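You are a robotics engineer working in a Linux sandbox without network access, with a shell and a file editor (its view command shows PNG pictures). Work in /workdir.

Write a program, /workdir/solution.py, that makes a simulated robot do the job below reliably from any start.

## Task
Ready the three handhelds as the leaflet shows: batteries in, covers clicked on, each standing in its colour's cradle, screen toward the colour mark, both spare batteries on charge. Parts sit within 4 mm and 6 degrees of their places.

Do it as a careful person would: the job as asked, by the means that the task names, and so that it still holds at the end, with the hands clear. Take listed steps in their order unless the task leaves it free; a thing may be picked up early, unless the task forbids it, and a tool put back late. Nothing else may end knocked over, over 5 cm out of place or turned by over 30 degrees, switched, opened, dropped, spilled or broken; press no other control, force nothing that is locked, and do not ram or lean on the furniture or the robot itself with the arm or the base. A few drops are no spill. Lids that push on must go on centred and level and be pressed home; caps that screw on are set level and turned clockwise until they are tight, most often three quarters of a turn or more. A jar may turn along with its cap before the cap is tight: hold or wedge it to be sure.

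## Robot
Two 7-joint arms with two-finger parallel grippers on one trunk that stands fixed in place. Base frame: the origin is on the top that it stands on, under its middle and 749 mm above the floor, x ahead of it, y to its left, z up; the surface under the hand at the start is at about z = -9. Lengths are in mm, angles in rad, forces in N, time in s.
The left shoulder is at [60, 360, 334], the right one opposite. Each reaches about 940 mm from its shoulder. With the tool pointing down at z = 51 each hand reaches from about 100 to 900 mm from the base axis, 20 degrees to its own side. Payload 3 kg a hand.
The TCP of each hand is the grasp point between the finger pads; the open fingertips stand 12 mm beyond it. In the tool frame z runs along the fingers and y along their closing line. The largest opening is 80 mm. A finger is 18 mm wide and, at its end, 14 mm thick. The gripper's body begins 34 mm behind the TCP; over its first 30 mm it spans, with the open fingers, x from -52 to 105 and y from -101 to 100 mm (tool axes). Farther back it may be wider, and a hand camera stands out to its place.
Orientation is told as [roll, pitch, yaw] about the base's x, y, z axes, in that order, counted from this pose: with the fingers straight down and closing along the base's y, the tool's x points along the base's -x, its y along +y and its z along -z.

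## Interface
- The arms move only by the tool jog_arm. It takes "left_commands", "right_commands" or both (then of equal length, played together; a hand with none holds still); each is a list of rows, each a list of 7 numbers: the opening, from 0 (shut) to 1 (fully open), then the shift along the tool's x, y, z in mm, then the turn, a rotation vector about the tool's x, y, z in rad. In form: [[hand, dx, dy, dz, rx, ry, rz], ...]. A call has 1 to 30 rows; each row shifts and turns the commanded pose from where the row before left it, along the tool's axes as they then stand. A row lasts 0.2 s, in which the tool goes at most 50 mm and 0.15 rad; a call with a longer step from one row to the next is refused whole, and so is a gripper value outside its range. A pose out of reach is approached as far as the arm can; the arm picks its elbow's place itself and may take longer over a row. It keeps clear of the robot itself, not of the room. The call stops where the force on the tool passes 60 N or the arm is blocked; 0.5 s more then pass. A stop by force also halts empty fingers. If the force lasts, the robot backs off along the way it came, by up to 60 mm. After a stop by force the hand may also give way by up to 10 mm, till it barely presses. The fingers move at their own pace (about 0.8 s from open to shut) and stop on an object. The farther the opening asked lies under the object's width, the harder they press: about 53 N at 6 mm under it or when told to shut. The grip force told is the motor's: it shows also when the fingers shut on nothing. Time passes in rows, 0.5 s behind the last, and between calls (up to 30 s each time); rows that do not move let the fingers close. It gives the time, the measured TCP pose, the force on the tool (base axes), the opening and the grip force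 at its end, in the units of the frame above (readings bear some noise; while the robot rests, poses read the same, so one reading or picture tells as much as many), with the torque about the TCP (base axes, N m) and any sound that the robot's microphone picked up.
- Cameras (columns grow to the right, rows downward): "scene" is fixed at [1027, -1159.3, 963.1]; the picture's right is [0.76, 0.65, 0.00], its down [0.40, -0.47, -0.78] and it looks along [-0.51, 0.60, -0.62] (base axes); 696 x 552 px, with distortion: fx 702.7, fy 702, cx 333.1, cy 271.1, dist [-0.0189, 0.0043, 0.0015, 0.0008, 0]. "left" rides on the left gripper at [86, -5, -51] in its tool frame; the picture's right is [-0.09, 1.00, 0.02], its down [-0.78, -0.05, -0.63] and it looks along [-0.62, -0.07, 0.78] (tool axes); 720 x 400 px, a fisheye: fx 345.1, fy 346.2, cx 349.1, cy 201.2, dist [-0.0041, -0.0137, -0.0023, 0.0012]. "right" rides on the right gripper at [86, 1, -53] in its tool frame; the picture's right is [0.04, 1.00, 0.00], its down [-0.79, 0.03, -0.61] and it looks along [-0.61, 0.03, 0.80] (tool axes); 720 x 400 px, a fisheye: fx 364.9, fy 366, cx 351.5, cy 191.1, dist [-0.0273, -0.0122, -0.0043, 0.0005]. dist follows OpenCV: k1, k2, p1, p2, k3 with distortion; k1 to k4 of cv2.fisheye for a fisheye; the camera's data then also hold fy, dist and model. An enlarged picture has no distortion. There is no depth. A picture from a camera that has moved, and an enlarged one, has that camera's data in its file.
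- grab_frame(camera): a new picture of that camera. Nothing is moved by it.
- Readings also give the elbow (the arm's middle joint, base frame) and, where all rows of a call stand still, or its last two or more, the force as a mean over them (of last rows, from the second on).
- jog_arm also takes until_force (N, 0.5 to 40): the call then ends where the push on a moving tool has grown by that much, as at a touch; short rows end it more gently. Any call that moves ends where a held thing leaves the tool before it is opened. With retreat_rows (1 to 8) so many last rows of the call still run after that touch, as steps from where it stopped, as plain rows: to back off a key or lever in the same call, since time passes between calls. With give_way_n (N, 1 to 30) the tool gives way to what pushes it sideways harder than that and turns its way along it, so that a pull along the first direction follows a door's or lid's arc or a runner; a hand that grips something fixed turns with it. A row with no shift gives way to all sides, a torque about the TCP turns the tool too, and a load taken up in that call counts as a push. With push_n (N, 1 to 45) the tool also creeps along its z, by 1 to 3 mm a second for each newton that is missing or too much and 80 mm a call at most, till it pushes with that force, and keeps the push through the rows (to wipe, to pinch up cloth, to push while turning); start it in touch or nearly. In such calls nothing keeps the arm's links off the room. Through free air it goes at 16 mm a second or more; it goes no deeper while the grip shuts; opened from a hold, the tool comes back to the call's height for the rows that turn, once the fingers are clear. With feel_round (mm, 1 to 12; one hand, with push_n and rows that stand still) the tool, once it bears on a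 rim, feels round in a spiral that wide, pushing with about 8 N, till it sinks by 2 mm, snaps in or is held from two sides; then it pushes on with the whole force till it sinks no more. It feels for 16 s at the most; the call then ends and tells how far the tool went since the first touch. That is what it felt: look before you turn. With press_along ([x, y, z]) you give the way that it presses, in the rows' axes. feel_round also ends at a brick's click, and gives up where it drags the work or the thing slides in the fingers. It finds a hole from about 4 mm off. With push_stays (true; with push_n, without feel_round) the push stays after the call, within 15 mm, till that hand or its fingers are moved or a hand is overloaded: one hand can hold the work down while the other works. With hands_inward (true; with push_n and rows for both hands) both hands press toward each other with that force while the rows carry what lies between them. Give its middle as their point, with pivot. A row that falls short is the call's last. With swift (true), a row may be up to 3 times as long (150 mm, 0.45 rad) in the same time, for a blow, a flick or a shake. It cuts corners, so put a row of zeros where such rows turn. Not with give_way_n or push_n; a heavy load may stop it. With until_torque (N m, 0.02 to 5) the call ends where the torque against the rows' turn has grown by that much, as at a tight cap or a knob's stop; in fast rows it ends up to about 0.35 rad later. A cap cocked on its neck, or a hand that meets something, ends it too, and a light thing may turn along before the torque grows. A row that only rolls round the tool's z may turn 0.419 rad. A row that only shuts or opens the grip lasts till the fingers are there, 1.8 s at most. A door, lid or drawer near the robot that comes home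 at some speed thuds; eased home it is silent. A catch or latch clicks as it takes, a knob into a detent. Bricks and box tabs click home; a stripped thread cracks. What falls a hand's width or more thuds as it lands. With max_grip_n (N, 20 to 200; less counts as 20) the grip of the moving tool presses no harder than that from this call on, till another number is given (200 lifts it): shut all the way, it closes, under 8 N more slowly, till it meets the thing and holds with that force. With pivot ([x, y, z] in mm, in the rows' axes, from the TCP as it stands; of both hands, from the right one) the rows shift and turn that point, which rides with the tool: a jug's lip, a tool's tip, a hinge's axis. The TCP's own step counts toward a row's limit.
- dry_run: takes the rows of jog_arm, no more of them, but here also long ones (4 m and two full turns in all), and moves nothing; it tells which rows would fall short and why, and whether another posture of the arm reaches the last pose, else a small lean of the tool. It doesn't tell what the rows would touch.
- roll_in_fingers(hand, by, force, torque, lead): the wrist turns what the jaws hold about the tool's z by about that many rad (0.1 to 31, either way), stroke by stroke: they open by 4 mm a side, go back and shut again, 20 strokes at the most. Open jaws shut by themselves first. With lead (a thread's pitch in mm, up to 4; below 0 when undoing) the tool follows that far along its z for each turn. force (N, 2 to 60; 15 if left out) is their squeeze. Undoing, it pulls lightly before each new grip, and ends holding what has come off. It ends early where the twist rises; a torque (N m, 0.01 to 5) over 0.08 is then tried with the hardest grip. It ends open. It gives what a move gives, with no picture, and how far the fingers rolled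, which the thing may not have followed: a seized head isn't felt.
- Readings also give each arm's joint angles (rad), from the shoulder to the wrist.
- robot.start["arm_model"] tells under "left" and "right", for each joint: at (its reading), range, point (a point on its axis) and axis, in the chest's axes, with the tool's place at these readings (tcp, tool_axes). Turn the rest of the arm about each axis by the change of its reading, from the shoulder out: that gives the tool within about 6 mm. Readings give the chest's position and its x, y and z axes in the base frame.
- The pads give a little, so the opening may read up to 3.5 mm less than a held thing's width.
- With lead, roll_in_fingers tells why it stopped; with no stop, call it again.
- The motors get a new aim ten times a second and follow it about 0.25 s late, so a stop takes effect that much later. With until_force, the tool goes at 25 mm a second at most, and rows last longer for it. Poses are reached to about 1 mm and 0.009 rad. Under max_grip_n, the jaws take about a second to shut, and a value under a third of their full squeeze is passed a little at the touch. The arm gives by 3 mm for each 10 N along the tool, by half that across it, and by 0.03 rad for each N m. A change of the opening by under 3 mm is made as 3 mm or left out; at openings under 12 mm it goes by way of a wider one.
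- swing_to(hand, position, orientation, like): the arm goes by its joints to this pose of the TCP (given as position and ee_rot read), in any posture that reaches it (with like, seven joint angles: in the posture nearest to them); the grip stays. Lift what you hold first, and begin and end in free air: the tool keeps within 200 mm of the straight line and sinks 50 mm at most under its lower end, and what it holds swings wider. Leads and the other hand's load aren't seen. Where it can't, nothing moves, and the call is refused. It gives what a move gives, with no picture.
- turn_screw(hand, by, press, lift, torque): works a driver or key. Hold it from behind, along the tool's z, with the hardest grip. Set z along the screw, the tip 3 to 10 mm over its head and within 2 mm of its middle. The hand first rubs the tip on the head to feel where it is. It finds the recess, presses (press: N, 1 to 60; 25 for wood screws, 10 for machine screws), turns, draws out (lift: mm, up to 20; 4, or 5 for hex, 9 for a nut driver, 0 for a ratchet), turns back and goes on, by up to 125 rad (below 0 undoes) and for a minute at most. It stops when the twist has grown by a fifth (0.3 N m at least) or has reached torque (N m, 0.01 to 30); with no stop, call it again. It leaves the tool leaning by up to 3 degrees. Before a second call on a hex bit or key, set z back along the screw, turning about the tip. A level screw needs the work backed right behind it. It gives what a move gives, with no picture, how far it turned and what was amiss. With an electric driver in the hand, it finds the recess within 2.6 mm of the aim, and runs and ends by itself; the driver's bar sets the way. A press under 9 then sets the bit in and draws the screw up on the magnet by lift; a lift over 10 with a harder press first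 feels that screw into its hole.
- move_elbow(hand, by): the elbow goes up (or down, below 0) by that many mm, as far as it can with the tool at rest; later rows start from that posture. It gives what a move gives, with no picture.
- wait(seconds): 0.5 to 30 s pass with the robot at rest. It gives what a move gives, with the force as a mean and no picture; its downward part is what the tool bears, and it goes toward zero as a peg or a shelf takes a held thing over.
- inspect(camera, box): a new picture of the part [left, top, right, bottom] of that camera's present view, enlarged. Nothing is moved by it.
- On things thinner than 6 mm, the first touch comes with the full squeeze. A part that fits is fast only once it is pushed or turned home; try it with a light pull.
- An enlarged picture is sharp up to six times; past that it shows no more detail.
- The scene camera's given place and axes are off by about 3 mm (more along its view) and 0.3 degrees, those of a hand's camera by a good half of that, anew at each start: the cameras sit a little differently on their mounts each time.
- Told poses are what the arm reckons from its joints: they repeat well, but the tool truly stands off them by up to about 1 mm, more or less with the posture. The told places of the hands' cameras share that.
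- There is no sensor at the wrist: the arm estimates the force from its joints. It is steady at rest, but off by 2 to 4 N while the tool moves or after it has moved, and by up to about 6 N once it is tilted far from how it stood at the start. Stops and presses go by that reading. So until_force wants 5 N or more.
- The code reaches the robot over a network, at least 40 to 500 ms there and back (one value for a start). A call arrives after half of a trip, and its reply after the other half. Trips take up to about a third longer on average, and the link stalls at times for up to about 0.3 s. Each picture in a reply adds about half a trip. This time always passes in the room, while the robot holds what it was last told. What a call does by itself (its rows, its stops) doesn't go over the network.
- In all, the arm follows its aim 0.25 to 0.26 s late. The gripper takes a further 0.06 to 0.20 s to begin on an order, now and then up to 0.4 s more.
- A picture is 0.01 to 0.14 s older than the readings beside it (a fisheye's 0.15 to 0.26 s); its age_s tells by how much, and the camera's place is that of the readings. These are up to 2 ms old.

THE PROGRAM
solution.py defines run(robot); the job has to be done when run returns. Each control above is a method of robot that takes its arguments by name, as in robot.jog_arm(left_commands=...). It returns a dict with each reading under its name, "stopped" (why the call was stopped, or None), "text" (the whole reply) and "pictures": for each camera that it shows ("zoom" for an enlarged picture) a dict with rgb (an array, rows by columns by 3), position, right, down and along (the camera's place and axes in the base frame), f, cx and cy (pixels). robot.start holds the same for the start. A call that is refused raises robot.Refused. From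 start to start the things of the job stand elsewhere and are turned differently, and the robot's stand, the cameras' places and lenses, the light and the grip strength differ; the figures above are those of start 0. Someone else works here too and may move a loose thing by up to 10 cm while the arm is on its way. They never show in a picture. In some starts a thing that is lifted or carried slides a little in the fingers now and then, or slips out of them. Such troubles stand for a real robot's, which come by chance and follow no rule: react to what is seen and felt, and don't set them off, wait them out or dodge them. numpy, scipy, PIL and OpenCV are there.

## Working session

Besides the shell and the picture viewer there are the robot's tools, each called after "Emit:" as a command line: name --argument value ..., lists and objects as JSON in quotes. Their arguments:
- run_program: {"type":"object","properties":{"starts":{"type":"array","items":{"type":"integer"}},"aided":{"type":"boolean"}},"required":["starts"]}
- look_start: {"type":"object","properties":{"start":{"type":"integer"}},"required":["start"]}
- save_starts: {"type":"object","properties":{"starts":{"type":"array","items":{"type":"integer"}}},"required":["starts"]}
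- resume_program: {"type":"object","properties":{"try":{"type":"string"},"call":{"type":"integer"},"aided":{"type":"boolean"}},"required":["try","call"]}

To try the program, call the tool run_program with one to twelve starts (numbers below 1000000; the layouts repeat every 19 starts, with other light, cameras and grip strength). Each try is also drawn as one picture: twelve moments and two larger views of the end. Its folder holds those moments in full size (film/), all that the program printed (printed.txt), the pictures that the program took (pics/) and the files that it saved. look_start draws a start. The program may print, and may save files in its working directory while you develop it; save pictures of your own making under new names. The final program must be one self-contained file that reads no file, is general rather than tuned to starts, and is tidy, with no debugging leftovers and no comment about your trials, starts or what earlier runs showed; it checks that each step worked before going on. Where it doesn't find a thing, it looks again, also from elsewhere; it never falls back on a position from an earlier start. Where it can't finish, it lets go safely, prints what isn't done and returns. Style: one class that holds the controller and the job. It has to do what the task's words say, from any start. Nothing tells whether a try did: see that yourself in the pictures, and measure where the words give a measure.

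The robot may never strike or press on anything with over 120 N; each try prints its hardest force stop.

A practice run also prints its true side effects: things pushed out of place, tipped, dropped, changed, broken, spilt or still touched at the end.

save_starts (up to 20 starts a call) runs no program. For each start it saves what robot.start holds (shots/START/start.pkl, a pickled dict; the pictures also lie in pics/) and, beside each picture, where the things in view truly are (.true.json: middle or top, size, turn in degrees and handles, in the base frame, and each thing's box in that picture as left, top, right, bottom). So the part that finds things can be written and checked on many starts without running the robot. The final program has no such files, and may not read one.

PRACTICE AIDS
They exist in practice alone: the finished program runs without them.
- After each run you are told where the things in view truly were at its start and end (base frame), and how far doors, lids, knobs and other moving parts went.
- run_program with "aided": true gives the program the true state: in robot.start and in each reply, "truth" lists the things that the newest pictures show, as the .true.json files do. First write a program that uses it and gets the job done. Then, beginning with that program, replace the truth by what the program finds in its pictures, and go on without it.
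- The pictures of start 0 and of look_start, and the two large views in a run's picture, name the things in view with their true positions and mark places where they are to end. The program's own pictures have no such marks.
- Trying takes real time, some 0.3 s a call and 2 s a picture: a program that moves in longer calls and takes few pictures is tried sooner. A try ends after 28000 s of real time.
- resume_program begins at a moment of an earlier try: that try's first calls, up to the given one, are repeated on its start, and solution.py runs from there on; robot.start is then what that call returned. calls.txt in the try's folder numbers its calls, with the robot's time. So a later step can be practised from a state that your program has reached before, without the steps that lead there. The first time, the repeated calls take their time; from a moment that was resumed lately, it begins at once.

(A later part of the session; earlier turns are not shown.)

```bash
cd /workdir && cat src/i_handle.py
```

```text
    # ------------------------------------------------------------ handling parts

    def lower(self, hand, goal, clear, tip=(0, 0, 0)):
        """Brings the tool down to clear mm over a pose. Returns the aim that puts a point of the tool exactly."""
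        stopped = self.glide(hand, raised(goal, clear + 12), raised(goal, clear + 6), rest=1, until_force=12)
        aim = frame((goal - self.tool(hand))[:3, :3] @ tip) @ goal
        if stopped or self.glide(hand, raised(aim, clear), until_force=12):
            self.shunned[hand].append(goal)
            raise Setback(f"the {hand} hand met something")
        log("    lower", (carry(self.tool(hand), tip) - carry(raised(goal, clear), tip)).round(2), (1000 * rotvec(self.tool(hand)[:3, :3] @ goal[:3, :3].T)).round())  # DEV
        return aim

    def rise(self, hand, height=HOVER):
        """Lifts the tool straight up, gently at first, and lets it come to rest."""
        self.glide(hand, *(raised(self.aim[hand], share * height) for share in (0.05, 0.15, 0.35, 1)), rest=3)

    def check_grip(self, part):
        part.pose = self.tool(part.hand) @ part.in_hand
        if self.reading[part.hand + "_opening"] < part.gripped - 8:
            part.hand, part.found = None, False
            raise Setback(f"the {part.name} isn't in the fingers")

    def reach_down(self, part, hand, grasp):
        aim = self.lower(hand, part.pose @ grasp, bounds(part)[1][2])
        self.glide(hand, aim, step=3, until_force=10)
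        if (self.tool(hand) - part.pose @ grasp)[2, 3] > (2.5 if part.resting else 5):
            self.shunned[hand].append(aim)
            raise Setback(f"the fingers don't get down beside the {part.name}")

    def pick(self, part, hand, grasp):
        log(f"pick {part.name} {hand} t={self.reading['clock']}")  # DEV
        self.go(hand, [raised(part.pose @ grasp, HOVER), part.pose @ grasp], self.obstacles(part))
        self.grip(hand, self.opening_for(part, hand, grasp), rest=2)
        self.confirm(part, hand)
        if not np.isfinite(self.pick_cost(part, hand, grasp, lenient=True)):
            raise Setback(f"the {part.name} can't be taken as planned")
        self.reach_down(part, hand, grasp)
        part.gripped = self.grip(hand, 0)
        log(f"    grip {part.gripped} of {width_of(part, grasp):.1f}", (inverse(part.pose @ grasp) @ self.tool(hand))[:3, 3].round(2), self.force(hand))  # DEV
        if not -5 < part.gripped - width_of(part, grasp) < 2:
            part.found = False
            raise Setback(f"the fingers missed the {part.name}")
        part.host, part.resting, part.hand, part.in_hand = None, False, hand, inverse(self.tool(hand)) @ part.pose
        self.rise(hand)
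        self.check_grip(part)

    def release(self, part):
        hand, part.hand = part.hand, None
        part.pose = self.tool(hand) @ part.in_hand
        self.grip(hand, self.reading[hand + "_opening"] + 7)
        self.rise(hand)

    def lay_down(self, part, pose):
        hand = part.hand
        goal = pose @ inverse(part.in_hand)
        self.go(hand, [raised(goal, HOVER), goal], self.obstacles())
        self.call("wait", seconds=0.6)
        self.check_grip(part)
        seen = self.measure_load(part, self.view(hand, points_of(part, part.pose)))
        goal = pose @ inverse(part.in_hand)
        if not self.glide(hand, raised(goal, 6), until_force=10):
            self.glide(hand, raised(goal, -1.5), step=2, until_force=8)
        self.check_grip(part)
        if (part.pose - pose)[2, 3] > 5:
            seen = self.measure_load(part, self.view(hand, points_of(part, part.pose)))
        height = (part.pose - pose)[2, 3]
        if seen and height > 9:
            self.shunned[hand].append(goal)
            raise Setback(f"something lies under the {part.name}")
        self.release(part)
        part.pose, part.resting = pose, np.abs(pose[2, :3]).max() > 0.999
        part.found = seen and height < 4 and part.resting

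    def shove(self, part, hand, contact, opening, shift):
        """Shifts a part over the table: between the fingers if they come down open, else before them."""
        log(f"shove {part.name} {hand} {opening} {middle_of(part).round()} by {shift.round()} t={self.reading['clock']}")  # DEV
        self.go(hand, shove_path(part, contact, shift), self.obstacles(part))
        self.grip(hand, FULL_OPENING, rest=2)
        self.confirm(part, hand)
        self.grip(hand, opening)
        self.reach_down(part, hand, contact)
        self.grip(hand, 0)
        part.pose, part.found = frame(shift) @ part.pose, False
        self.glide(hand, frame(shift) @ self.aim[hand], until_force=12)
        self.grip(hand, opening)
        self.glide(hand, frame(-2 * unit(shift)) @ self.aim[hand])
        self.rise(hand)
        self.grip(hand, FULL_OPENING)

    def align(self, part, host, seat):
        """Looks at a held part and at its host in one picture. Returns the tool pose that seats it."""
        hand, goal = part.hand, host.pose @ seat @ inverse(part.in_hand)
        if part.kind == "handheld":  # the dock is out of the camera's sight unless the hand nods
            balls = self.tool_balls(hand, self.reading[hand + "_opening"], part)
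            for nod, height in itertools.product((0.55, 0.45, 0.35), (45, 70)):
                sight = raised(goal, height) @ frame(rotation=turn(1, nod))
                if np.isfinite(self.reach_cost(hand, [sight], balls, self.obstacles(), 10)):
                    self.glide(hand, raised(goal, HOVER) @ frame(rotation=turn(1, nod / 2)), sight)
                    log(f"    nod {nod} {height}")  # DEV
                    break
        self.call("wait", seconds=0.8)
        self.check_grip(part)
        around = points_of(part, host.pose @ seat)
        view = self.view(hand, np.vstack([points_of(part, part.pose), 2.5 * around - 1.5 * around.mean(0)]))
        if not self.measure_load(part, view):
            self.relocate([part])
            raise Setback(f"the {part.name} has shifted in the fingers")
        if host is self.dock:
            self.measure(host, view, FIXED)
        elif not self.measure(host, view):
            host.found = False
            raise Setback(f"the {host.name} doesn't lie as expected")
        if not np.isfinite(self.put_cost(part, hand, inverse(part.in_hand), host, seat, lenient=True)):
            raise Setback(f"the {part.name} can't go in as it is held")
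        return host.pose @ seat @ inverse(part.in_hand)

    def enter(self, part, host, seat, depth):
        """Lowers a held part into its seat, whose rim is depth mm above home, till it meets resistance."""
        hand, goal = part.hand, host.pose @ seat @ inverse(part.in_hand)
        self.go(hand, [raised(goal, HOVER), goal], self.obstacles(host))
        for offset in ((0, 0), (0, 0), (1, 0), (-1, 0), (0, 1), (0, -1)):
            goal = frame(host.pose[:3, :2] @ offset) @ self.align(part, host, seat)
            points = points_of(part, goal @ part.in_hand)
            tip = carry(inverse(goal), points[points[:, 2] < points[:, 2].min() + 2].mean(0))
            self.glide(hand, raised(goal, depth + 26))
            aim = self.lower(hand, goal, depth + 3, tip)
            self.glide(hand, raised(aim, -2), step=2, until_force=9)
            log("    in", (carry(self.tool(hand), tip) - carry(goal, tip)).round(2), self.force(hand))  # DEV
            self.check_grip(part)
            if (part.pose - host.pose @ seat)[2, 3] > 0.8 * depth:
                self.measure_load(part, self.view(hand, points_of(part, part.pose)))
            if (part.pose - host.pose @ seat)[2, 3] < 0.8 * depth:
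                return
            log("JAM")  # DEV
            self.glide(hand, raised(aim, HOVER))
        self.relocate([part])
        raise Setback(f"the {part.name} catches on the rim")

    def press(self, hand, force):
        """Pushes straight down until something snaps or the force is reached, and eases off."""
        begin, touch, idle = self.aim[hand], self.tool(hand), min(self.force(hand)[2], 3)
        while not self.snapped and (begin - self.aim[hand])[2, 3] < 36:
            missing = force - np.linalg.norm(self.force(hand) - (0, 0, idle))
            step = *(0.7 * (touch - self.tool(hand))[:2, 3]), -min(missing / 4.5, 5)  # the arm gives sideways, too
            if missing < 4 or self.glide(hand, frame(step) @ self.aim[hand], step=1.5, rest=1):
                break
        log("    press", (self.tool(hand) - begin)[:3, 3].round(1), self.force(hand), self.snapped)  # DEV
        eased = raised(begin, (self.tool(hand) - begin)[2, 3])
        for target in ((self.aim[hand] + eased) / 2, eased):
            self.glide(hand, target, step=5)

    def press_on_top(self, hand, part):
        """Presses a part home with the shut fingers."""
        hover, opening = self.aim[hand], self.opening[hand]
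        touch = touch_on(part, hover[:3, :3])
        self.grip(hand, 0)
        self.lower(hand, touch, 6)
        if self.glide(hand, raised(touch, -12), step=2, until_force=9):
            self.press(hand, 53)
        self.glide(hand, raised(self.aim[hand], 30), hover)
        self.grip(hand, opening, rest=2)

    def is_home(self, hand, part, host, seat, felt):
        """Whether a new picture shows a part fully in its seat; where it can't be made out, whether it was felt to go home."""
        around = points_of(part, host.pose @ seat)
        view = self.view(hand, 2.5 * around - 1.5 * around.mean(0))
        if host is self.dock:
            seen = fit(part, [view], IN_SEAT, (5, 3, 1.5, 0.8), [hull_of(host, 1)])
        else:
            height = seat[2, 3] / host.scale
            whole = altered(host, attached=host.attached + shape_of(part.kind, z=height))
            host.found = self.measure(whole, view, ignored=(host, part))
            host.pose = whole.pose
            model = altered(part, pose=host.pose @ frame(seat[:3, 3]), attached=shape_of(host.kind, host.colour, z=-height))
            seen = max((fit(altered(model, pose=raised(model.pose, proud)), [view], IN_SEAT, (3, 1.5, 0.8)) for proud in (0, 5)),
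                       key=lambda seen: seen.support)
        error = middle_of(altered(part, pose=seen.pose)) - around.mean(0)
        log(f"  home {error.round(2)} tilt {1000 * np.linalg.norm(seen.pose[2, :3] - (host.pose @ seat)[2, :3]):.0f} sup {seen.support:.2f} cov {seen.coverage:.2f} [{dump(part, seen, view, IN_SEAT, [])}]")  # DEV
        if seen.support < 0.6:
            return felt
        part.pose = seen.pose
        return error[2] < 2 and np.linalg.norm(error) < 4

    def insert(self, part, host, seat, depth):
        """Puts a held part into its seat, presses it home, lets go, and checks that it sits."""
        log(f"insert {part.name} t={self.reading['clock']}")  # DEV
        hand, self.snapped = part.hand, False
        self.enter(part, host, seat, depth)
        self.press(hand, 12 if host is self.dock else 50)
        proud = (self.tool(hand) @ part.in_hand - host.pose @ seat)[2, 3]
        if host is not self.dock and proud < -7:
            host.found = False
            raise Setback(f"the {host.name} is no longer under the {part.name}")
        self.release(part)
        part.host = host
        if not self.is_home(hand, part, host, seat, abs(proud) < 2.5) or (part.kind == "cover" and not self.snapped):
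            self.snapped = False
            if host.found:
                self.press_on_top(hand, part)
            if not self.is_home(hand, part, host, seat, self.snapped):
                raise Setback(f"the {part.name} isn't home")
        part.done = True
        if host is not self.dock:
            host.attached = host.attached + shape_of(part.kind, z=seat[2, 3] / host.scale)
            self.parts = [other for other in self.parts if other is not part]

    def recover(self):
        """After a setback: notes a lost part, takes a low hand clear, and looks at what lies around it."""
        for hand in SIDE:
            with suppress(Setback):
                if self.held(hand):
                    self.check_grip(self.held(hand))
            with suppress(Setback):
                if not self.held(hand) and self.opening[hand] == 0:
                    self.grip(hand, self.reading[hand + "_opening"] + 12)
                balls = self.tool_balls(hand, self.reading[hand + "_opening"], self.held(hand))
                room = clearance(carry(self.tool(hand), balls[:, :3]), balls[:, 3], self.obstacles()[:1] + self.hulls())
                if room < 35:
                    self.rise(hand)
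                if room < 150:
                    middle = np.array((*self.tool(hand)[:2, 3], self.table))
                    self.review(self.view("scene", circle(middle, 260)), middle)
                    self.review(self.view(hand), middle)
```

```bash
cd /workdir && cat src/g_look.py
```

```text
    # ------------------------------------------------------------ looking

    def view(self, camera, points=None):
        """A new picture; with points, an enlarged one of the square around them."""
        lens = self.lenses[camera]
        if points is None:
            picture = self.robot.grab_frame(camera=camera)["pictures"][camera]
        else:
            size = np.array(lens["rgb"].shape[1::-1])
            pose = self.tool(camera) @ self.mount[camera] if camera in SIDE else camera_pose(lens)
            pixels = project(lens, pose, points)
            pixels = np.clip(pixels[(pixels > -1e3).all(1)] if pixels.max() > 0 else [size / 2], 0, size)
            side = int(np.clip(np.ptp(pixels, axis=0).max() + 50, 120, size.min()))
            corner = np.clip((pixels.min(0) + pixels.max(0) - side) / 2, 0, size - side).astype(int)
            picture = self.robot.inspect(camera=camera, box=np.r_[corner, corner + side].tolist())["pictures"]["zoom"]
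        return new_view(picture, camera_pose(picture) @ self.mount_error[camera], self.robot_blocks())

    def start_view(self, camera):
        return new_view(self.lenses[camera], camera_pose(self.lenses[camera]) @ self.mount_error[camera])

    def robot_blocks(self):
        """The robot and what it holds, as blocks that hide things from the cameras."""
        blocks = list(STAND)
        for hand in SIDE:
            tool, half = self.tool(hand), self.reading[hand + "_opening"] / 2
            centres, radii, _, _ = self.body_balls(hand, self.joints(hand), FINGER_BALLS)
            blocks += [(frame(centre), np.full(3, 0.85 * radius)) for centre, radius in zip(centres, radii)]
            blocks.append(block(tool, (-22, -102, -100), (22, 102, -33)))
            for finger in (tool, tool @ frame(rotation=turn(2, np.pi))):
                blocks += [block(finger, (-10, half - 3, -7), (10, half + 16, 11)),
                           block(finger, (-11, half + 4, -34), (11, half + 28, -4))]
        return blocks

    def screens(self, thing, view, *ignored):
        """The other things as blocks that may hide a thing in a view. A cover doesn't show against dark ones either."""
        others = self.placed(thing, *ignored)
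        blocks = [piece for other in others for piece in blocks_of(other)]
        blocks += [hull_of(part, 2) for part in self.parts if part.hand and part is not thing]
        if thing.kind == "cover":
            darks = PLATES + [piece for other in others for piece in blocks_of(other, ["dark"])]
            blocks += [veil(view.camera[:3, 3], pose, half + 2) for pose, half in darks]
        return blocks

    def look_at(self, point, distance, hands=tuple(SIDE), yaws=(0, 1.57, -1.57), tilts=(0.5, 0.1)):
        """Takes a hand's camera to a place from which it sees the point. Returns that hand."""
        blocks, hands = self.obstacles(), [hand for hand in hands if not self.held(OTHER[hand])]
        for away in (distance, 1.35 * distance):
            options = []
            for hand, yaw, tilt in itertools.product(hands, yaws, tilts):
                rotation = self.dock.pose[:3, :3] @ turn(2, yaw) @ turn(1, tilt) @ DOWN
                pose = frame(point - rotation @ carry(self.mount[hand], (0, -0.08 * away, away)), rotation)
                cost = self.reach_cost(hand, [pose], self.tool_balls(hand, FULL_OPENING, self.held(hand)), blocks, 30)
                options.append((cost + np.dot(gap(pose, self.tool(hand)), (0.001, 0.3)) - tilt, hand, pose))
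            cost, hand, pose = min(options, key=lambda option: option[0])
            if np.isfinite(cost):
                self.go(hand, [pose], blocks)
                self.call("wait", seconds=0.8)
                return hand
        raise Setback("no hand can look there")

    def get_bearings(self):
        """Finds the dock, and from it the table's height, the things' size and the limits of the room."""
        for hand in SIDE:
            self.glide(hand, raised(self.aim[hand], max(420 - self.aim[hand][2, 3], 1)))
        self.find_dock()
        pose = self.dock.pose
        self.walls = [block(pose, (330, -2e3, -100), (900, 2e3, 2e3)),
                      *(block(pose, (-900, near, -100), (900, far, 340)) for near, far in ((-2e3, -850), (850, 2e3)))]
        self.leaflet = [block(pose @ frame((45, 0, 0), turn(1, 0.55)), (0, -450, 0), (150, 450, 380))]  # until measured
        for hand in SIDE:
            room = clearance(link_frames(hand, FOLDED)[-1][1][:, None], 0, self.walls)
            self.parking[hand] = FOLDED[np.minimum(room, 160).argmax()]
        for hand in sorted(SIDE, key=lambda hand: -SIDE[hand] * middle_of(self.dock)[1]):
            self.look_at((pose[0, 3] - 170, pose[1, 3] - 250 * SIDE[hand], 0), 400, [hand])
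            self.calibrate(hand)
        self.measure_dock()
        self.measure_leaflet()

    def find_dock(self):
        def views():
            yield from map(self.start_view, self.lenses)
            for hand in SIDE:
                yield self.view(hand)
                self.park(hand)
                yield self.view(hand)
                yield self.view("scene")

        for view in views():
            for pose in spot(self.dock, view, frame((0, 0, self.table)), (400, 0), 700, 2):
                dock = fit(altered(self.dock, pose=pose), [view], (10, 10, 0, 0, 0, 0.1, 0.05), (10, 6, 4, 3))
                log(f"dock {dock.pose[:3, 3].round(1)} s {dock.scale:.3f} sup {dock.support:.2f} cov {dock.coverage:.2f}")  # DEV
                if dock.support > 0.5 and dock.coverage > 0.6:
                    self.dock.pose, self.dock.scale, self.dock.found = dock.pose, dock.scale, True
                    return
        raise Setback("the dock is nowhere to be seen")

    def calibrate(self, hand):
        """Corrects the place of a hand's camera by where it sees the open fingertips."""
        views = [new_view(picture, self.mount[hand]) for picture in (self.lenses[hand], self.view(hand).lens)]
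        guesses = [new_thing("fingertips", pose=frame((x, 0, z))) for z in (0, -4, 4) for x in (0, -2.5, 2.5)]
        tips = max((fit(guess, [view], (4, 4, 4, 0, 0, 0, 0), (5, 3, 1.5, 0.7)) for view in views for guess in guesses),
                   key=lambda tips: tips.support * tips.coverage)
        log(f"tips {hand} {tips.pose[:3, 3].round(2)} sup {tips.support:.2f} cov {tips.coverage:.2f}")  # DEV
        if tips.support > 0.7 and tips.coverage > 0.35:
            self.mount_error[hand] = inverse(self.mount[hand]) @ inverse(tips.pose) @ self.mount[hand]
            self.mount[hand] = self.mount[hand] @ self.mount_error[hand]

    def measure_dock(self):
        views, hands, overviews = [], tuple(SIDE), [self.view("scene", points_of(self.dock, self.dock.pose))]
        for y in (-165, 45):
            hands = [self.look_at(carry(self.dock.pose, (0, y, DOCK_TOP)), 210, hands, (0,), (0.3,))]
            views.append(self.view(hands[0], points_of(self.dock, self.dock.pose)))
        dock = fit(self.dock, views, (10, 10, 8, 0, 0, 0.03, 0.03), (14, 10, 6, 4, 2, 1, 0.7))
        log(f"dock {dock.pose[:3, 3].round(1)} s {dock.scale:.4f} sup {dock.support:.2f} cov {dock.coverage:.2f}")  # DEV
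        if dock.support < 0.6:
            raise Setback("the dock doesn't look as expected")
        self.dock.pose, self.dock.scale, self.table = dock.pose, dock.scale, dock.pose[2, 3]
        view = self.view("scene", points_of(dock, dock.pose))
        overviews += [view, self.start_view("scene")]
        seen = max((fit(dock, [overview], (15, 15, 10, 0, 0, 0.01, 0), (20, 14, 10, 6, 4, 2)) for overview in overviews),
                   key=lambda seen: seen.support * seen.coverage)
        log(f"scene off {(seen.pose - dock.pose)[:3, 3].round(1)} sup {seen.support:.2f} cov {seen.coverage:.2f}")  # DEV
        if seen.support > 0.6 and seen.coverage > 0.4:
            self.mount_error["scene"] = inverse(camera_pose(view.lens)) @ dock.pose @ inverse(seen.pose) @ view.camera
        low, high = bounds(dock)
        self.walls.append(block(dock.pose, (-12, low[1] - 20, 0), (12, high[1] + 20, 8)))  # its screw lugs

    def measure_leaflet(self):
        """Finds the plane and the extent of the leaflet's print from two pictures taken side by side."""
        dock = self.dock.pose
        nominal = dock @ frame((130, 600, 0), turn(1, -0.96) @ turn(2, -np.pi / 2))
        for y in (-50, -200, 100):
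            hand = self.look_at(carry(dock, (200, y, 130)), 470, yaws=(0,), tilts=(0.0, -0.2, 0.2))
            views = [self.view(hand)]
            self.glide(hand, self.aim[hand] @ frame((0, -40 * SIDE[hand], 0)), rest=5)
            points = stereo_points(views + [self.view(hand)], nominal, (1200, 520))
            local = carry(inverse(dock), points)
            points = points[(local[:, 0] > 50) & (local[:, 0] < 450) & (local[:, 2] > 25) & (local[:, 2] < 380)]
            if len(points) < 60:
                continue
            triples = self.random.choice(points, (200, 3))
            normals = unit(np.cross(triples[:, 1] - triples[:, 0], triples[:, 2] - triples[:, 0]))
            near = np.abs(np.einsum("tpi,ti->tp", points - triples[:, :1], normals)) < 6
            points = points[near[(near.sum(1) * np.abs(normals).max(1).round(3).astype(bool)).argmax()]]
            points = points[(np.linalg.norm(points[:, None] - points, axis=2) < 50).sum(1) > 3]
            if len(points) < 50:
                continue
            normal = np.linalg.svd(points - points.mean(0), full_matrices=False)[2][2]
            normal *= np.sign(normal[2])
            along = unit(np.cross((0, 0, 1), normal))
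            sheet = frame(points.mean(0), np.c_[along, np.cross(normal, along), normal])
            local = carry(inverse(sheet), points)
            low, high = local.min(0) - 30, local.max(0) + 30
            self.leaflet = [block(sheet, (low[0], -500, -200), (high[0], high[1], 3))]
            log("leaflet", len(points), normal.round(2), carry(sheet, [(x, v, 0) for v in ((self.table - sheet[2, 3]) / sheet[2, 1], high[1]) for x in (low[0], high[0])]).round().tolist())  # DEV
            return

    def search(self, view, middle, radius):
        """Looks for the missing parts in a view, within a square of the table."""
        for name in dict.fromkeys(part.name for part in self.parts if not part.found):
            missing = [part for part in self.parts if part.name == name and not part.found]
            model, fits = missing[0], []
            for pose in spot(model, view, frame((0, 0, self.table)), middle, radius, 2 * len(missing) + 4):
                if self.room_around(model, pose) > -9:
                    fits.append(fit(altered(model, pose=pose), [view], ON_TABLE, (8, 5, 3, 2), self.screens(model, view)))
            for seen in sorted(fits, key=lambda seen: -seen.support * seen.coverage):
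                log(f"  spot {name} {middle_of(seen).round()} sup {seen.support:.2f} cov {seen.coverage:.2f}") if seen.support > 0.45 and self.room_around(model, seen.pose) > -4 else None  # DEV
                sure = seen.support > 0.7 and seen.support ** 2 * seen.coverage > 0.38
                if missing and sure and self.room_around(model, seen.pose) > -5:
                    part = missing.pop(0)
                    part.pose, part.found, part.resting, part.host = seen.pose, True, True, None

    def sightings(self, part, view, middle, radius):
        """Fits of a part that may lie on any face, and aslant on top of anything; the likeliest first."""
        blocks, fits = self.screens(part, view), []
        solids = self.obstacles(*self.parts) + [piece for other in self.placed(part) for piece in blocks_of(other)]

        def add(pose, resting):
            spreads = upended(ON_TABLE, pose) if resting else TUMBLED
            seen = fit(altered(part, pose=pose, resting=resting), [view], spreads, (10, 7, 5, 3, 2, 1), blocks)
            if seen.coverage > 0.4 and clearance(np.array([pose[:3, 3] for pose, _ in blocks_of(seen)]), 0, solids) > 1:
                fits.append(seen)
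                fits.sort(key=lambda seen: -seen.support - 0.1 * seen.coverage - 0.11 * seen.resting)

        for rest in rests(part):
            for pose in spot(part, view, raised(rest, self.table), middle, radius, 4):
                add(pose, True)
            for height in (10, 35) if abs(rest[2, 2]) > 0.5 else ():
                for pose in spot(part, view, raised(rest, self.table + height), middle, radius, 4):
                    add(pose, False)
        for seen, tilt in itertools.product([seen for seen in fits if not seen.resting][:3], circle(0, 0.4, 4)):
            add(seen.pose @ frame(rotation=spin(tilt)), False)
        return fits

    def examine(self, part, glimpses):
        """Looks closely at the first two places where a part seems to lie, to tell whether and how it does."""
        places = []
        for glimpse in glimpses:
            if glimpse.support > 0.45 and all(np.linalg.norm(middle_of(glimpse) - place) > 45 for place in places):
                places.append(middle_of(glimpse))
        for place in places[:2]:
            view = self.view(self.look_at(place, 190 + place[2] - self.table), circle(place, 110))
            fits = self.sightings(part, view, place, 40)
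            fits and log(f"  examine {part.name} {middle_of(fits[0]).round()} up {fits[0].pose[2, :3].round(2)} resting {fits[0].resting} sup {fits[0].support:.2f} cov {fits[0].coverage:.2f} [{dump(part, fits[0], view, TUMBLED, self.screens(part, view))}]")  # DEV
            if fits and fits[0].support > 0.68:
                part.pose, part.found, part.resting, part.host = fits[0].pose, True, fits[0].resting, None
                return

    def room_around(self, part, pose):
        """How far a part at a pose on the table would stay from everything else."""
        points = points_of(part, pose, 12)
        points[:, 2] = self.table + 11
        return clearance(points, 0, self.obstacles(part)[1:] + [(pose, half + (0, 0, 20)) for pose, half in self.hulls(part)])

    def find_missing(self):
        """Looks over the table until all parts are found: first where they were, then widely, then closely.

        A part that was lost, or that a whole round doesn't find, may have tumbled; it is looked for in any pose.
        """
        doubtful = [part for part in self.parts if not part.found and part.pose is not None]
        wide = [(carry(self.dock.pose, (-140, y, 0)), 470) for y in (-60, -420, 300)]
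        places = [(middle_of(part), 330) for part in doubtful] + wide
        places += [(carry(self.dock.pose, (x, y, 0)), 330) for y in range(-650, 560, 240) for x in (-340, -130, 80)]
        for (count, (middle, distance)), camera in itertools.product(enumerate(places + wide), ("scene", "hand")):
            if all(part.found for part in self.parts) or self.fallen_parts():  # a fallen part may hide another
                return
            middle, radius = np.array((*middle[:2], self.table)), 0.6 * distance
            missing = [part for part in (doubtful if count < len(places) else self.parts) if not part.found]
            with suppress(Setback):
                view = self.view(self.look_at(middle, distance) if camera == "hand" else camera, circle(middle, radius))
                log("search", camera, middle.round())  # DEV
                self.search(view, middle, radius + 60)
                for part in missing:
                    if part.found or camera == "hand":
                        self.examine(part, [altered(part, support=1)] if part.found
                                     else self.sightings(part, view, middle, radius + 60))
        self.parts = [part for part in self.parts if part.found]  # the job goes on without the others

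    def measure(self, thing, view, spreads=SEEN_CLOSELY, ignored=()):
        """Updates the pose of a thing from a close view. Returns whether it is there."""
        blocks = self.screens(thing, view, *ignored)
        seen = fit(thing, [view], spreads, (5, 3, 1.5, 0.8), blocks)
        if seen.support < 0.85:
            wider = fit(thing, [view], spreads, (14, 10, 6, 3, 1.5, 0.8), blocks)
            seen = wider if wider.support > seen.support + 0.05 else seen
        change = inverse(thing.pose) @ seen.pose; log(f"  see {thing.name} d {change[:3, 3].round(2)} r {(1000 * rotvec(change[:3, :3])).round()} sup {seen.support:.2f} cov {seen.coverage:.2f} [{dump(thing, seen, view, spreads, blocks)}]")  # DEV
        there = seen.support > (0.7 if thing.resting else 0.62) and seen.coverage > 0.1
        if there:
            thing.pose = seen.pose
        return there

    def measure_load(self, part, view):
        """Updates how a part sits in the fingers. Returns whether it was seen there."""
        part.pose = self.tool(part.hand) @ part.in_hand
        seen = self.measure(part, view, IN_FINGERS)
        part.in_hand = inverse(self.tool(part.hand)) @ part.pose
        return seen

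    def confirm(self, part, hand):
        """Measures a part with the hand that hovers over it, and checks on its neighbours."""
        spreads = upended(SEEN_CLOSELY, part.pose) if part.resting else TUMBLED
        part.found = self.measure(part, self.view(hand, points_of(part, part.pose)), spreads)
        if part.resting and abs(level_frame(part)[2, 3] - self.table) > 4.5:
            part.found = False
        if not (self.review(self.view(hand), middle_of(part), part) and part.found):
            raise Setback(f"the {part.name} or a part near it has been moved")

    def review(self, view, middle, *ignored):
        """Checks that the loose parts around a point still lie where they did. Returns whether they all do."""
        near = [part for part in self.loose_parts()
                if part.resting and not among(part, ignored) and np.linalg.norm((middle_of(part) - middle)[:2]) < 260]
        for part in near:
            seen = fit(part, [view], upended(ON_TABLE, part.pose), (7, 4, 2), self.screens(part, view))
            if seen.coverage > 0.7 and seen.support > 0.7:
                part.pose = seen.pose
            elif seen.coverage > 0.5 and seen.support < 0.35:
                log(f"  gone {part.name} sup {seen.support:.2f} cov {seen.coverage:.2f}")  # DEV
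                part.found = False
        return all(part.found for part in near)
```

```bash
cd /workdir && cat src/f_arm.py; cat dev/probe_fall.py dev/brief.sh
```

```text
class Setback(Exception):
    """A step didn't work; it may be tried again after a fresh look."""


class HandheldJob:
    """The controller of both arms, and the job that they do."""

    def __init__(self, robot):
        self.robot = robot
        self.reading = dict(robot.start)
        self.lenses = robot.start["pictures"]
        self.limits = {hand: np.add(robot.start["arm_model"][hand]["range"], (0.07, -0.07)) for hand in SIDE}
        self.aim = {hand: self.tool(hand) for hand in SIDE}
        self.opening = {hand: FULL_OPENING for hand in SIDE}
        self.mount = {hand: inverse(self.tool(hand)) @ camera_pose(self.lenses[hand]) for hand in SIDE}
        self.mount_error = {camera: np.eye(4) for camera in self.lenses}
        self.table = -5.0  # its height, until the dock has been measured
        self.dock = new_thing("dock")
        for colour, y in zip(BODY_COLOURS, CRADLES):
            self.dock.shape += shape_of("marks", colour, y)
        self.parts, self.steps, self.docked = [], [], []
        self.walls, self.leaflet = [], []
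        self.parking = {hand: FOLDED[1] for hand in SIDE}
        self.shunned = {hand: [] for hand in SIDE}  # tool poses that an arm has failed to reach
        self.self_gap = SELF_GAP
        self.snapped = False
        self.random = np.random.default_rng(0)

    # ------------------------------------------------------------ moving the arms

    def call(self, control, **arguments):
        reply = getattr(self.robot, control)(**arguments)
        self.reading.update(reply)
        self.snapped |= any(sound in str(reply.get("heard")) for sound in ("snap", "click"))
        extra = [l for l in reply["text"].splitlines() if l.split(":")[0] not in self.robot.start and "joints allow" not in l and "mean force" not in l and "stops so far" not in l and "as much as was asked" not in l]; extra and log(f"    t={reply['clock']}", control, extra)  # DEV
        return reply

    def tool(self, hand):
        rotation = Rotation.from_euler("xyz", self.reading[hand + "_ee_rot"]).as_matrix() @ DOWN
        return frame(self.reading[hand + "_position"], rotation)

    def joints(self, hand):
        return np.array(self.reading[hand + "_joint angles"])

    def force(self, hand):
        return np.array(self.reading[hand + "_force"])

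    def held(self, *hands):
        return next((part for part in self.parts if part.hand in hands), None)

    def loose_parts(self):
        return [part for part in self.parts if part.found and not part.done and not part.hand]

    def fallen_parts(self):
        """The loose parts that lie aslant, on top of something, or on a narrow face."""
        return [part for part in self.loose_parts() if not part.host and not (part.resting and abs(part.pose[2, 2]) > 0.9)]

    def glide(self, hand, *targets, step=25.0, rest=0, **options):
        """Moves the commanded pose along straight lines. Returns why it was stopped, or None."""
        rows, poses = [], [self.aim[hand]]
        for target in targets:
            begin = poses[-1]
            distance, angle = gap(begin, target)
            count = int(max(1, np.ceil(distance / step), np.ceil(angle / 0.12)))
            twist = rotvec(begin[:3, :3].T @ target[:3, :3])
            for share in np.arange(1, count + 1) / count:
                poses.append(frame(begin[:3, 3] + share * (target[:3, 3] - begin[:3, 3]),
                                   begin[:3, :3] @ spin(share * twist)))
        poses += [poses[-1]] * rest
        for before, after in zip(poses, poses[1:]):
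            change = inverse(before) @ after
            rows.append([self.opening[hand] / FULL_OPENING, *change[:3, 3].tolist(), *rotvec(change[:3, :3]).tolist()])
        for first in range(0, len(rows), 30):
            reply = self.call("jog_arm", **{hand + "_commands": rows[first:first + 30]}, **options)
            path = poses[first:first + 31]
            self.aim[hand] = path[-1]
            if reply["stopped"]:
                reset = "now the measured one" in reply["text"]
                self.aim[hand] = self.tool(hand) if reset else self.point_reached(hand, path)
                return reply["stopped"]
            if "out of reach" in reply["text"] and np.dot(gap(path[-1], self.tool(hand)), (1, 100)) > 4:
                self.aim[hand] = self.tool(hand)
                self.shunned[hand].append(poses[-1])
                raise Setback(f"the {hand} arm falls short")
        return None

    def point_reached(self, hand, poses):
        """The commanded pose after a stop: the point of the path that is nearest to the tool."""
        here, nearest = self.tool(hand)[:3, 3], []
        for before, after in zip(poses, poses[1:]):
            way = after[:3, 3] - before[:3, 3]
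            share = np.clip((here - before[:3, 3]) @ way / (way @ way + 1e-9), 0, 1)
            nearest.append(frame(before[:3, 3] + share * way, (after if share > 0.5 else before)[:3, :3]))
        return min(nearest, key=lambda pose: np.linalg.norm(pose[:3, 3] - here))

    def grip(self, hand, opening, **options):
        self.opening[hand] = float(np.clip(opening, 0, FULL_OPENING))
        self.glide(hand, self.aim[hand], **options)
        return self.reading[hand + "_opening"]

    def swing(self, hand, goal):
        """Takes the arm to a posture on a way that is clear of the room and of the robot."""
        way = self.find_way(hand, goal)
        try:
            if not way:
                raise Setback(f"the {hand} arm finds no clear way")
            for leg in zip(way, way[1:]):
                self.swing_leg(hand, *leg)
        except Setback:
            if not way or not self.reading["stopped"]:
                self.shunned[hand].append(tool_pose(hand, goal))
            raise

    def swing_leg(self, hand, begin, end):
        """Goes straight in the joints, in halves if the tool would stray or the robot refuses, and by jogging at last."""
        rotations, places = link_frames(hand, np.linspace(begin, end, 13))[-1]
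        straying = np.linalg.norm(places - np.linspace(places[0], places[-1], 13), axis=1).max()
        reply = None
        if straying < 150 and places[:, 2].min() > min(places[0, 2], places[-1, 2]) - 35:
            orientation = Rotation.from_matrix(rotations[-1] @ DOWN).as_euler("xyz")
            with suppress(self.robot.Refused):
                reply = self.call("swing_to", hand=hand, position=places[-1].tolist(), orientation=orientation.tolist(),
                                  like=end.tolist())
            reply or log("   refused", hand, np.round([begin, end], 2).tolist())  # DEV
        if reply:
            stopped = reply["stopped"] or gap(tool_pose(hand, end), self.tool(hand))[0] > 8
            self.aim[hand] = self.tool(hand) if stopped else tool_pose(hand, end)
        elif np.abs(end - begin).max() > 0.4:
            self.swing_leg(hand, begin, (begin + end) / 2)
            self.swing_leg(hand, (begin + end) / 2, end)
            return
        else:
            stopped = self.glide(hand, *map(frame, places[4::4], rotations[4::4]))
        if np.abs(self.joints(hand) - end).max() > 0.3: log("   posture off", np.round(end, 2), np.round(self.joints(hand), 2))  # DEV
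        if stopped:
            raise Setback(f"the {hand} arm was stopped on its way")

    def park(self, hand):
        """Folds the arm up high over its own foot."""
        if np.abs(self.joints(hand) - self.parking[hand]).max() > 0.25:
            self.swing(hand, self.parking[hand])

    # ------------------------------------------------------------ keeping clear

    def obstacles(self, *ignored):
        """The room as blocks, with the parts that lie or stand in it."""
        blocks = [block(frame(), (-2e3, -2e3, -500), (2e3, 2e3, self.table)), *STAND, *self.walls, *self.leaflet]
        return blocks + self.hulls(*ignored)

    def obstacles_at(self, part, host):
        """The room for a hand that works on a part, with the part's host, if any, in full detail."""
        return self.obstacles(part, host) + (blocks_of(host) if host else [])

    def placed(self, *ignored):
        return [thing for thing in [self.dock, *self.parts] if thing.found and not thing.hand and not among(thing, ignored)]

    def hulls(self, *ignored):
        return [hull_of(thing) for thing in self.placed(*ignored)]

    def tool_balls(self, hand, opening, load=None):
        """Balls that cover the hand, in the tool's frame, with the part that it holds."""
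        fingers = FINGER_BALLS + (0, opening / 2, 0, 0)
        balls = [fingers, fingers * (1, -1, 1, 1), PALM_BALLS * (1, SIDE[hand], 1, 1),
                 [(*carry(self.mount[hand], (0, 0, -12)), 21)]]
        if load is not None:
            balls.append(np.pad(points_of(load, load.in_hand), ((0, 0), (0, 1))))
        return np.vstack(balls)

    def body_balls(self, hand, joints, tool_balls):
        """Centres and radii of the balls of the arm and of the hand, for any number of postures."""
        sets = [balls * (1, SIDE[hand], 1, 1) for balls in LINK_BALLS] + [tool_balls]
        centres = [balls[:, :3] @ np.swapaxes(rotation, -1, -2) + origin[..., None, :]
                   for balls, (rotation, origin) in zip(sets, link_frames(hand, joints))]
        return np.concatenate(centres[:-1], -2), np.vstack(sets[:-1])[:, 3], centres[-1], tool_balls[:, 3]

    def arm_gap(self, hand, joints, tool_balls, blocks, other_joints):
        """How far the links stay from the room, and the arm from where the robot would meet itself."""
        arm, radii, tool, tool_radii = self.body_balls(hand, joints, tool_balls)
        column, upper, moving, lower = ((arm[..., links, :], radii[links]) for links in (COLUMN, UPPER, MOVING, LOWER))
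        tool = tool, np.minimum(tool_radii + 12, np.maximum(tool_radii, 28))  # as bulky as the robot takes it to be
        other = self.body_balls(OTHER[hand], other_joints, np.array([(0, 0, -50, 115.0)]))
        other = np.vstack(other[::2]), np.concatenate(other[1::2])
        tall = self.leaflet + [hull_of(part) for part in self.placed() if part.pose[2, 0] > 0.9]
        pairs = (moving, other), (tool, other), (upper, tool), (column, lower)
        return np.minimum.reduce([clearance(*moving, blocks), clearance(*moving, tall) - 20,
                                  *(ball_gap(*first, *second) - self.self_gap for first, second in pairs)])

    def travel_gap(self, hand, joints):
        """How far the whole arm with its load stays from everything, as the other arm now stands."""
        blocks = self.obstacles()
        tool_balls = self.tool_balls(hand, self.reading[hand + "_opening"], self.held(hand))
        return np.minimum(self.arm_gap(hand, joints, tool_balls, blocks, self.joints(OTHER[hand])),
                          clearance(*self.body_balls(hand, joints, tool_balls)[2:], blocks))

    def find_way(self, hand, goal):
        """A chain of postures to the goal whose legs, straight in the joints, are clear; empty if none is found.

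        Chains grow from both ends, at first upward and then at random, until two of them can be joined.
        """
        ends, limits = np.array([self.joints(hand), goal]), self.limits[hand]
        places, rooms = link_frames(hand, ends)[-1][1], self.travel_gap(hand, ends)

        def farthest(begin, end):
            path = np.linspace(begin, end, 3 + int(30 * np.linalg.norm((end - begin) * LEVERS)))
            away = np.linalg.norm(link_frames(hand, path)[-1][1][:, None] - places, axis=2)
            blocked = self.travel_gap(hand, path) < np.minimum((rooms - 3 + 0.1 * away).min(1), 25)
            return path[max(blocked.argmax() - 3, 0)] if blocked.any() else end

        def detour(posture, upward):
            above = solve_arm(hand, raised(tool_pose(hand, posture), 70), limits) if upward else []
            if len(above):
                return above[np.linalg.norm(above - posture, axis=1).argmin()]
            relaxed = np.r_[posture[0], -0.3, 0, 2.2, 0, 1.24, posture[6]]
            target = posture + self.random.random() * (relaxed - posture) + self.random.normal(0, 0.35, 7)
            return np.clip(target, *limits.T)

        trees = [[[end]] for end in ends]
        for attempt in range(1200):
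            own, others = trees[::1 - 2 * (attempt % 2)]
            chain = own[-1 if attempt < 7 else self.random.integers(len(own))]
            tip = farthest(chain[-1], detour(chain[-1], attempt < 7)) if attempt else chain[-1]
            if np.abs(tip - chain[-1]).max() > 0.05:
                chain = chain + [tip]
                own.append(chain)
            other = min(others, key=lambda other: np.linalg.norm((other[-1] - chain[-1]) * LEVERS))
            tip = farthest(other[-1], chain[-1])
            if tip is chain[-1]:
                way, *rest = (chain + other[::-1])[::1 - 2 * (attempt % 2)]
                way = [way]
                while rest:
                    skip = next((i for i in range(len(rest) - 1, 0, -1) if farthest(way[-1], rest[i]) is rest[i]), 0)
                    way, rest = way + [rest[skip]], rest[skip + 1:]
                return way
            if attempt >= 7 and np.abs(tip - other[-1]).max() > 0.15:
                others.append(other + [tip])
        return []

    def postures(self, hand, poses, tool_balls, blocks, least_room):
        """Postures at the first of a chain of tool poses from which the arm can follow it, and their costs."""
        limits, onward = self.limits[hand], None
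        for pose in reversed(poses):
            joints = solve_arm(hand, pose, limits)
            margin = np.minimum(joints - limits[:, 0], limits[:, 1] - joints)
            room = self.arm_gap(hand, joints, tool_balls, blocks, self.parking[OTHER[hand]])
            elbow = link_frames(hand, joints)[2][1][:, 2]
            costs = (1.5 * np.exp(-0.5 - margin / 0.12).sum(1) + 2.5 * np.exp(-room / 25) + np.clip(450 - elbow, 0, None) / 200
                     + 0.2 * np.abs(joints[:, [2, 4]]).sum(1) + 3 * np.clip((1.0, 0.3) - joints[:, [3, 5]], 0, 0.5).sum(1))
            costs[(room < least_room) | (joints[:, 3] < 0.65)] = np.inf
            if onward is not None:
                jump = np.abs(joints[:, None] - onward[0]).max(2)
                costs += np.where(jump < 0.7, onward[1] + jump, np.inf).min(1)
            onward = joints[np.isfinite(costs)], costs[np.isfinite(costs)]
            if not len(onward[0]):
                break
        return onward[0], onward[1] / len(poses)

    def go(self, hand, poses, blocks):
        """Parks the other arm and swings to the first of the poses, in a posture that reaches the others too."""
        self.park(OTHER[hand])
        joints, costs = self.postures(hand, poses, self.tool_balls(hand, 0), blocks, 2)
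        if not len(joints):
            self.shunned[hand].append(poses[-1])
            raise Setback(f"the {hand} arm can't reach")
        costs = costs + 0.5 * np.linalg.norm(joints - self.joints(hand), axis=1)
        self.swing(hand, joints[(costs + 0.1 * np.clip(20 - self.travel_gap(hand, joints), 0, None)).argmin()])


class Clumsy(HandheldJob):
    """Practice only: lets parts fall in mid air, as a slip would."""
    def pick(self, part, hand, grasp):
        super().pick(part, hand, grasp)
        if not hasattr(self, "rng"):
            self.rng = np.random.default_rng(int(abs(self.robot.start["pictures"]["scene"]["position"][0]) * 10)); self.todo = {"battery": 1, "cover": 1, "handheld": 2}; self.last = None
        if self.todo[part.kind] and part is not self.last:
            self.todo[part.kind] -= 1; rng = self.rng; self.last = part
            for _ in range(400):
                mid = carry(self.dock.pose, (rng.uniform(-200, -60), rng.uniform(-300, 250), rng.uniform(90, 200)))
                pitch, roll = rng.uniform(-.8, .8), rng.uniform(-.3, .3)
                if part.kind == "battery": mid = middle_of(self.parts[rng.integers(3)]) + (*rng.normal(0, 15, 2), rng.uniform(70, 120))
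                if part.kind == "handheld": roll = rng.choice((-1, 1)) * rng.uniform(0.9, 1.5)
                pose = frame(mid, turn(2, rng.uniform(-3, 3)) @ turn(1, pitch) @ turn(0, roll) @ DOWN)
                if np.isfinite(self.reach_cost(hand, [pose], self.tool_balls(hand, 80, part), self.obstacles(), 30)): break
            self.go(hand, [pose], self.obstacles())
            self.check_grip(part)
            self.grip(hand, 80, rest=8); part.hand = None; part.found = False
            raise Setback(f"PRACTICE DROP {part.name}")

def run(robot):
    Clumsy(robot).run()
#!/bin/bash
# brief.sh RUNPREFIX: only the unusual lines of the logs
for d in /workdir/runs/$1*; do echo "== $(basename $d): inserts $(grep -c '^insert' $d/log.txt) reloc $(grep -c '^relocate' $d/log.txt) searches $(grep -c '^search' $d/log.txt)"
grep -E "SETBACK|JAM|refused|gone|t=[0-9.]* (jog|swing|wait)" $d/log.txt | grep -v "\['heard: snap'\]" | tr -s ' ' | cut -c1-${2:-150} | uniq -c | head -${3:-12}; done
```

```bash
cd /workdir && cat src/e_vision.py | sed -n 1,260p | grep -n "^def \|\"\"\"" | head -50; for s in 3 10 12 13; do echo "=== $s"; grep -E "^(pick|insert|relocate|shove|SETBACK|JAM|final)|examine" runs/028_start$s/log.txt | tr -s ' ' | cut -c1-110 | tail -22; done
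```

```text
4:def camera_pose(lens):
8:def project(lens, camera, points):
9:    """The pixels of points for a lens at a pose. Points outside its field go far off the picture."""
27:def sample(image, pixels):
28:    """An image's values at pixels of shape (rows, columns, 2); NaN outside it."""
33:def tone(rgb):
34:    """Brightness and two colour components on a log scale, where a change of light is a mere shift."""
38:def entry(low, high, eye, ways):
39:    """Where rays from an eye enter boxes, as multiples of the rays' vectors; infinity for a miss."""
46:def hidden(eye, points, blocks):
47:    """Which points lie behind one of the blocks."""
55:def veil(eye, pose, half):
56:    """A small copy of a block right before an eye: it hides whatever is seen against that block."""
60:def outline(shape, own, eye, spacing):
61:    """Points where an eye sees the colour change along the edges of a shape's first own boxes, in the shape's frame.
65:    """
91:def find_edges(view, thing, reach, blocks=()):
92:    """Looks, within reach mm of a thing's expected edges, for the colour steps that belong there."""
129:def edge_errors(edges, pose, scale):
130:    """How far, in mm, the edges found lie from those of a thing at this pose and of this size."""
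135:def settle(errors, start, spreads, tolerance, rounds=4):
136:    """Robust least squares by Gauss-Newton steps. Each unknown is held to zero by its spread; 0 fixes it."""
149:def fit(thing, views, spreads, reaches, blocks=()):
150:    """A copy of a thing, moved so that its edges lie on those in the views.
154:    """
174:def colour_maps(view, corner, counts, height, cell):
175:    """A view laid on a level grid: for each colour, how much each cell looks like it."""
189:def top_points(thing, rest):
190:    """Points on and closely around a thing that rests at a pose, grouped by the colour seen from above."""
206:def spot(thing, view, rest, middle, radius, most):
207:    """Likely poses of a thing within a square of the table, best first, judged by colours alone."""
238:def new_view(picture, camera, blocks=()):
239:    """A picture with its camera's pose, the blocks that hide parts of it, and the colour of its grey."""
246:def stereo_points(views, plane, size):
247:    """Points of a pattern that two views show near a plane, which spans size along its x and y."""
=== 3
pick cover left t=1578.8
insert cover t=1593.1
pick yellow handheld right t=1609.6
insert yellow handheld t=1630.2
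pick red handheld left t=1655.3
insert red handheld t=1675.8
relocate blue handheld right [282. 31.] -> [270. 79.] cost 2.15
pick blue handheld right t=1702.3
pick blue handheld left t=1745.0
insert blue handheld t=1767.5
relocate battery right [ 227. -374.] -> [ 425. -411.] cost 4.67
pick battery right t=1793.8
pick battery right t=1828.0
insert battery t=1841.7
SETBACK no hand gets at the parts
SETBACK no hand gets at the parts
SETBACK no hand gets at the parts
SETBACK no hand gets at the parts
SETBACK no hand gets at the parts
SETBACK no hand gets at the parts
SETBACK no hand gets at the parts
SETBACK no hand gets at the parts
=== 10
pick battery right t=135.7
insert battery t=153.3
relocate blue handheld left [ 214. -267.] -> [314. 122.] cost 4.19
pick blue handheld left t=187.7
SETBACK PRACTICE DROP blue handheld
 examine red handheld [ 301. -170. 4.] up [0. 0. 1.] resting True sup 0.97 cov 1.00 [14]
 examine blue handheld [312. -73. 18.] up [-0. 1. 0.] resting True sup 0.58 cov 1.00 [15]
 examine blue handheld [313. -71. 18.] up [-0. 1. 0.] resting True sup 0.55 cov 1.00 [16]
 examine blue handheld [312. -73. 18.] up [-0. 1. 0.] resting True sup 0.56 cov 1.00 [17]
 examine blue handheld [312. -73. 18.] up [-0. 1. 0.] resting True sup 0.55 cov 1.00 [18]
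 examine blue handheld [311. -74. 18.] up [-0. 1. 0.] resting True sup 0.57 cov 1.00 [19]
 examine blue handheld [312. -73. 18.] up [-0. 1. 0.] resting True sup 0.55 cov 1.00 [20]
 examine blue handheld [313. -73. 18.] up [-0. 1. 0.] resting True sup 0.54 cov 1.00 [21]
 examine blue handheld [312. -74. 18.] up [-0. 1. 0.] resting True sup 0.58 cov 1.00 [22]
 examine blue handheld [312. -73. 18.] up [-0. 1. 0.] resting True sup 0.56 cov 1.00 [23]
SETBACK no hand gets at the parts
SETBACK no hand gets at the parts
SETBACK no hand gets at the parts
SETBACK no hand gets at the parts
SETBACK no hand gets at the parts
SETBACK no hand gets at the parts
SETBACK no hand gets at the parts
=== 12
 examine red handheld [353. 79. 39.] up [ 0.11 -0.61 -0.78] resting False sup 0.87 cov 1.00 [85]
relocate battery right [321. 139.] -> [304. 274.] cost 1.39
pick battery right t=1067.8
SETBACK the fingers don't get down beside the battery
relocate battery right [320. 140.] -> [298. 319.] cost 2.37
pick battery right t=1092.8
SETBACK the fingers don't get down beside the battery
relocate battery left [322. 140.] -> [371. 464.] cost 2.75
pick battery left t=1110.1
SETBACK the fingers don't get down beside the battery
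relocate battery right [320. 140.] -> [141. 118.] cost 2.66
pick battery right t=1132.7
SETBACK the fingers don't get down beside the battery
relocate battery right [322. 140.] -> [141. 118.] cost 3.38
pick battery right t=1154.8
SETBACK the fingers don't get down beside the battery
relocate battery left [320. 140.] -> [371. 464.] cost 3.74
pick battery left t=1172.4
SETBACK the fingers don't get down beside the battery
relocate battery left [321. 140.] -> [293. 364.] cost 3.63
pick battery left t=1195.8
SETBACK the fingers don't get down beside the battery
=== 13
pick cover right t=1421.0
 examine cover [256. 151. 6.] up [0. 0. 1.] resting True sup 1.00 cov 1.00 [74]
pick cover right t=1468.3
insert cover t=1489.6
JAM
JAM
JAM
JAM
JAM
JAM
relocate cover right [273. 5.] -> [300. 147.] cost 0.29
SETBACK the cover catches on the rim
pick cover right t=1552.7
insert cover t=1565.5
SETBACK no hand gets at the parts
SETBACK no hand gets at the parts
SETBACK no hand gets at the parts
SETBACK no hand gets at the parts
SETBACK no hand gets at the parts
SETBACK no hand gets at the parts
SETBACK no hand gets at the parts
SETBACK no hand gets at the parts
```

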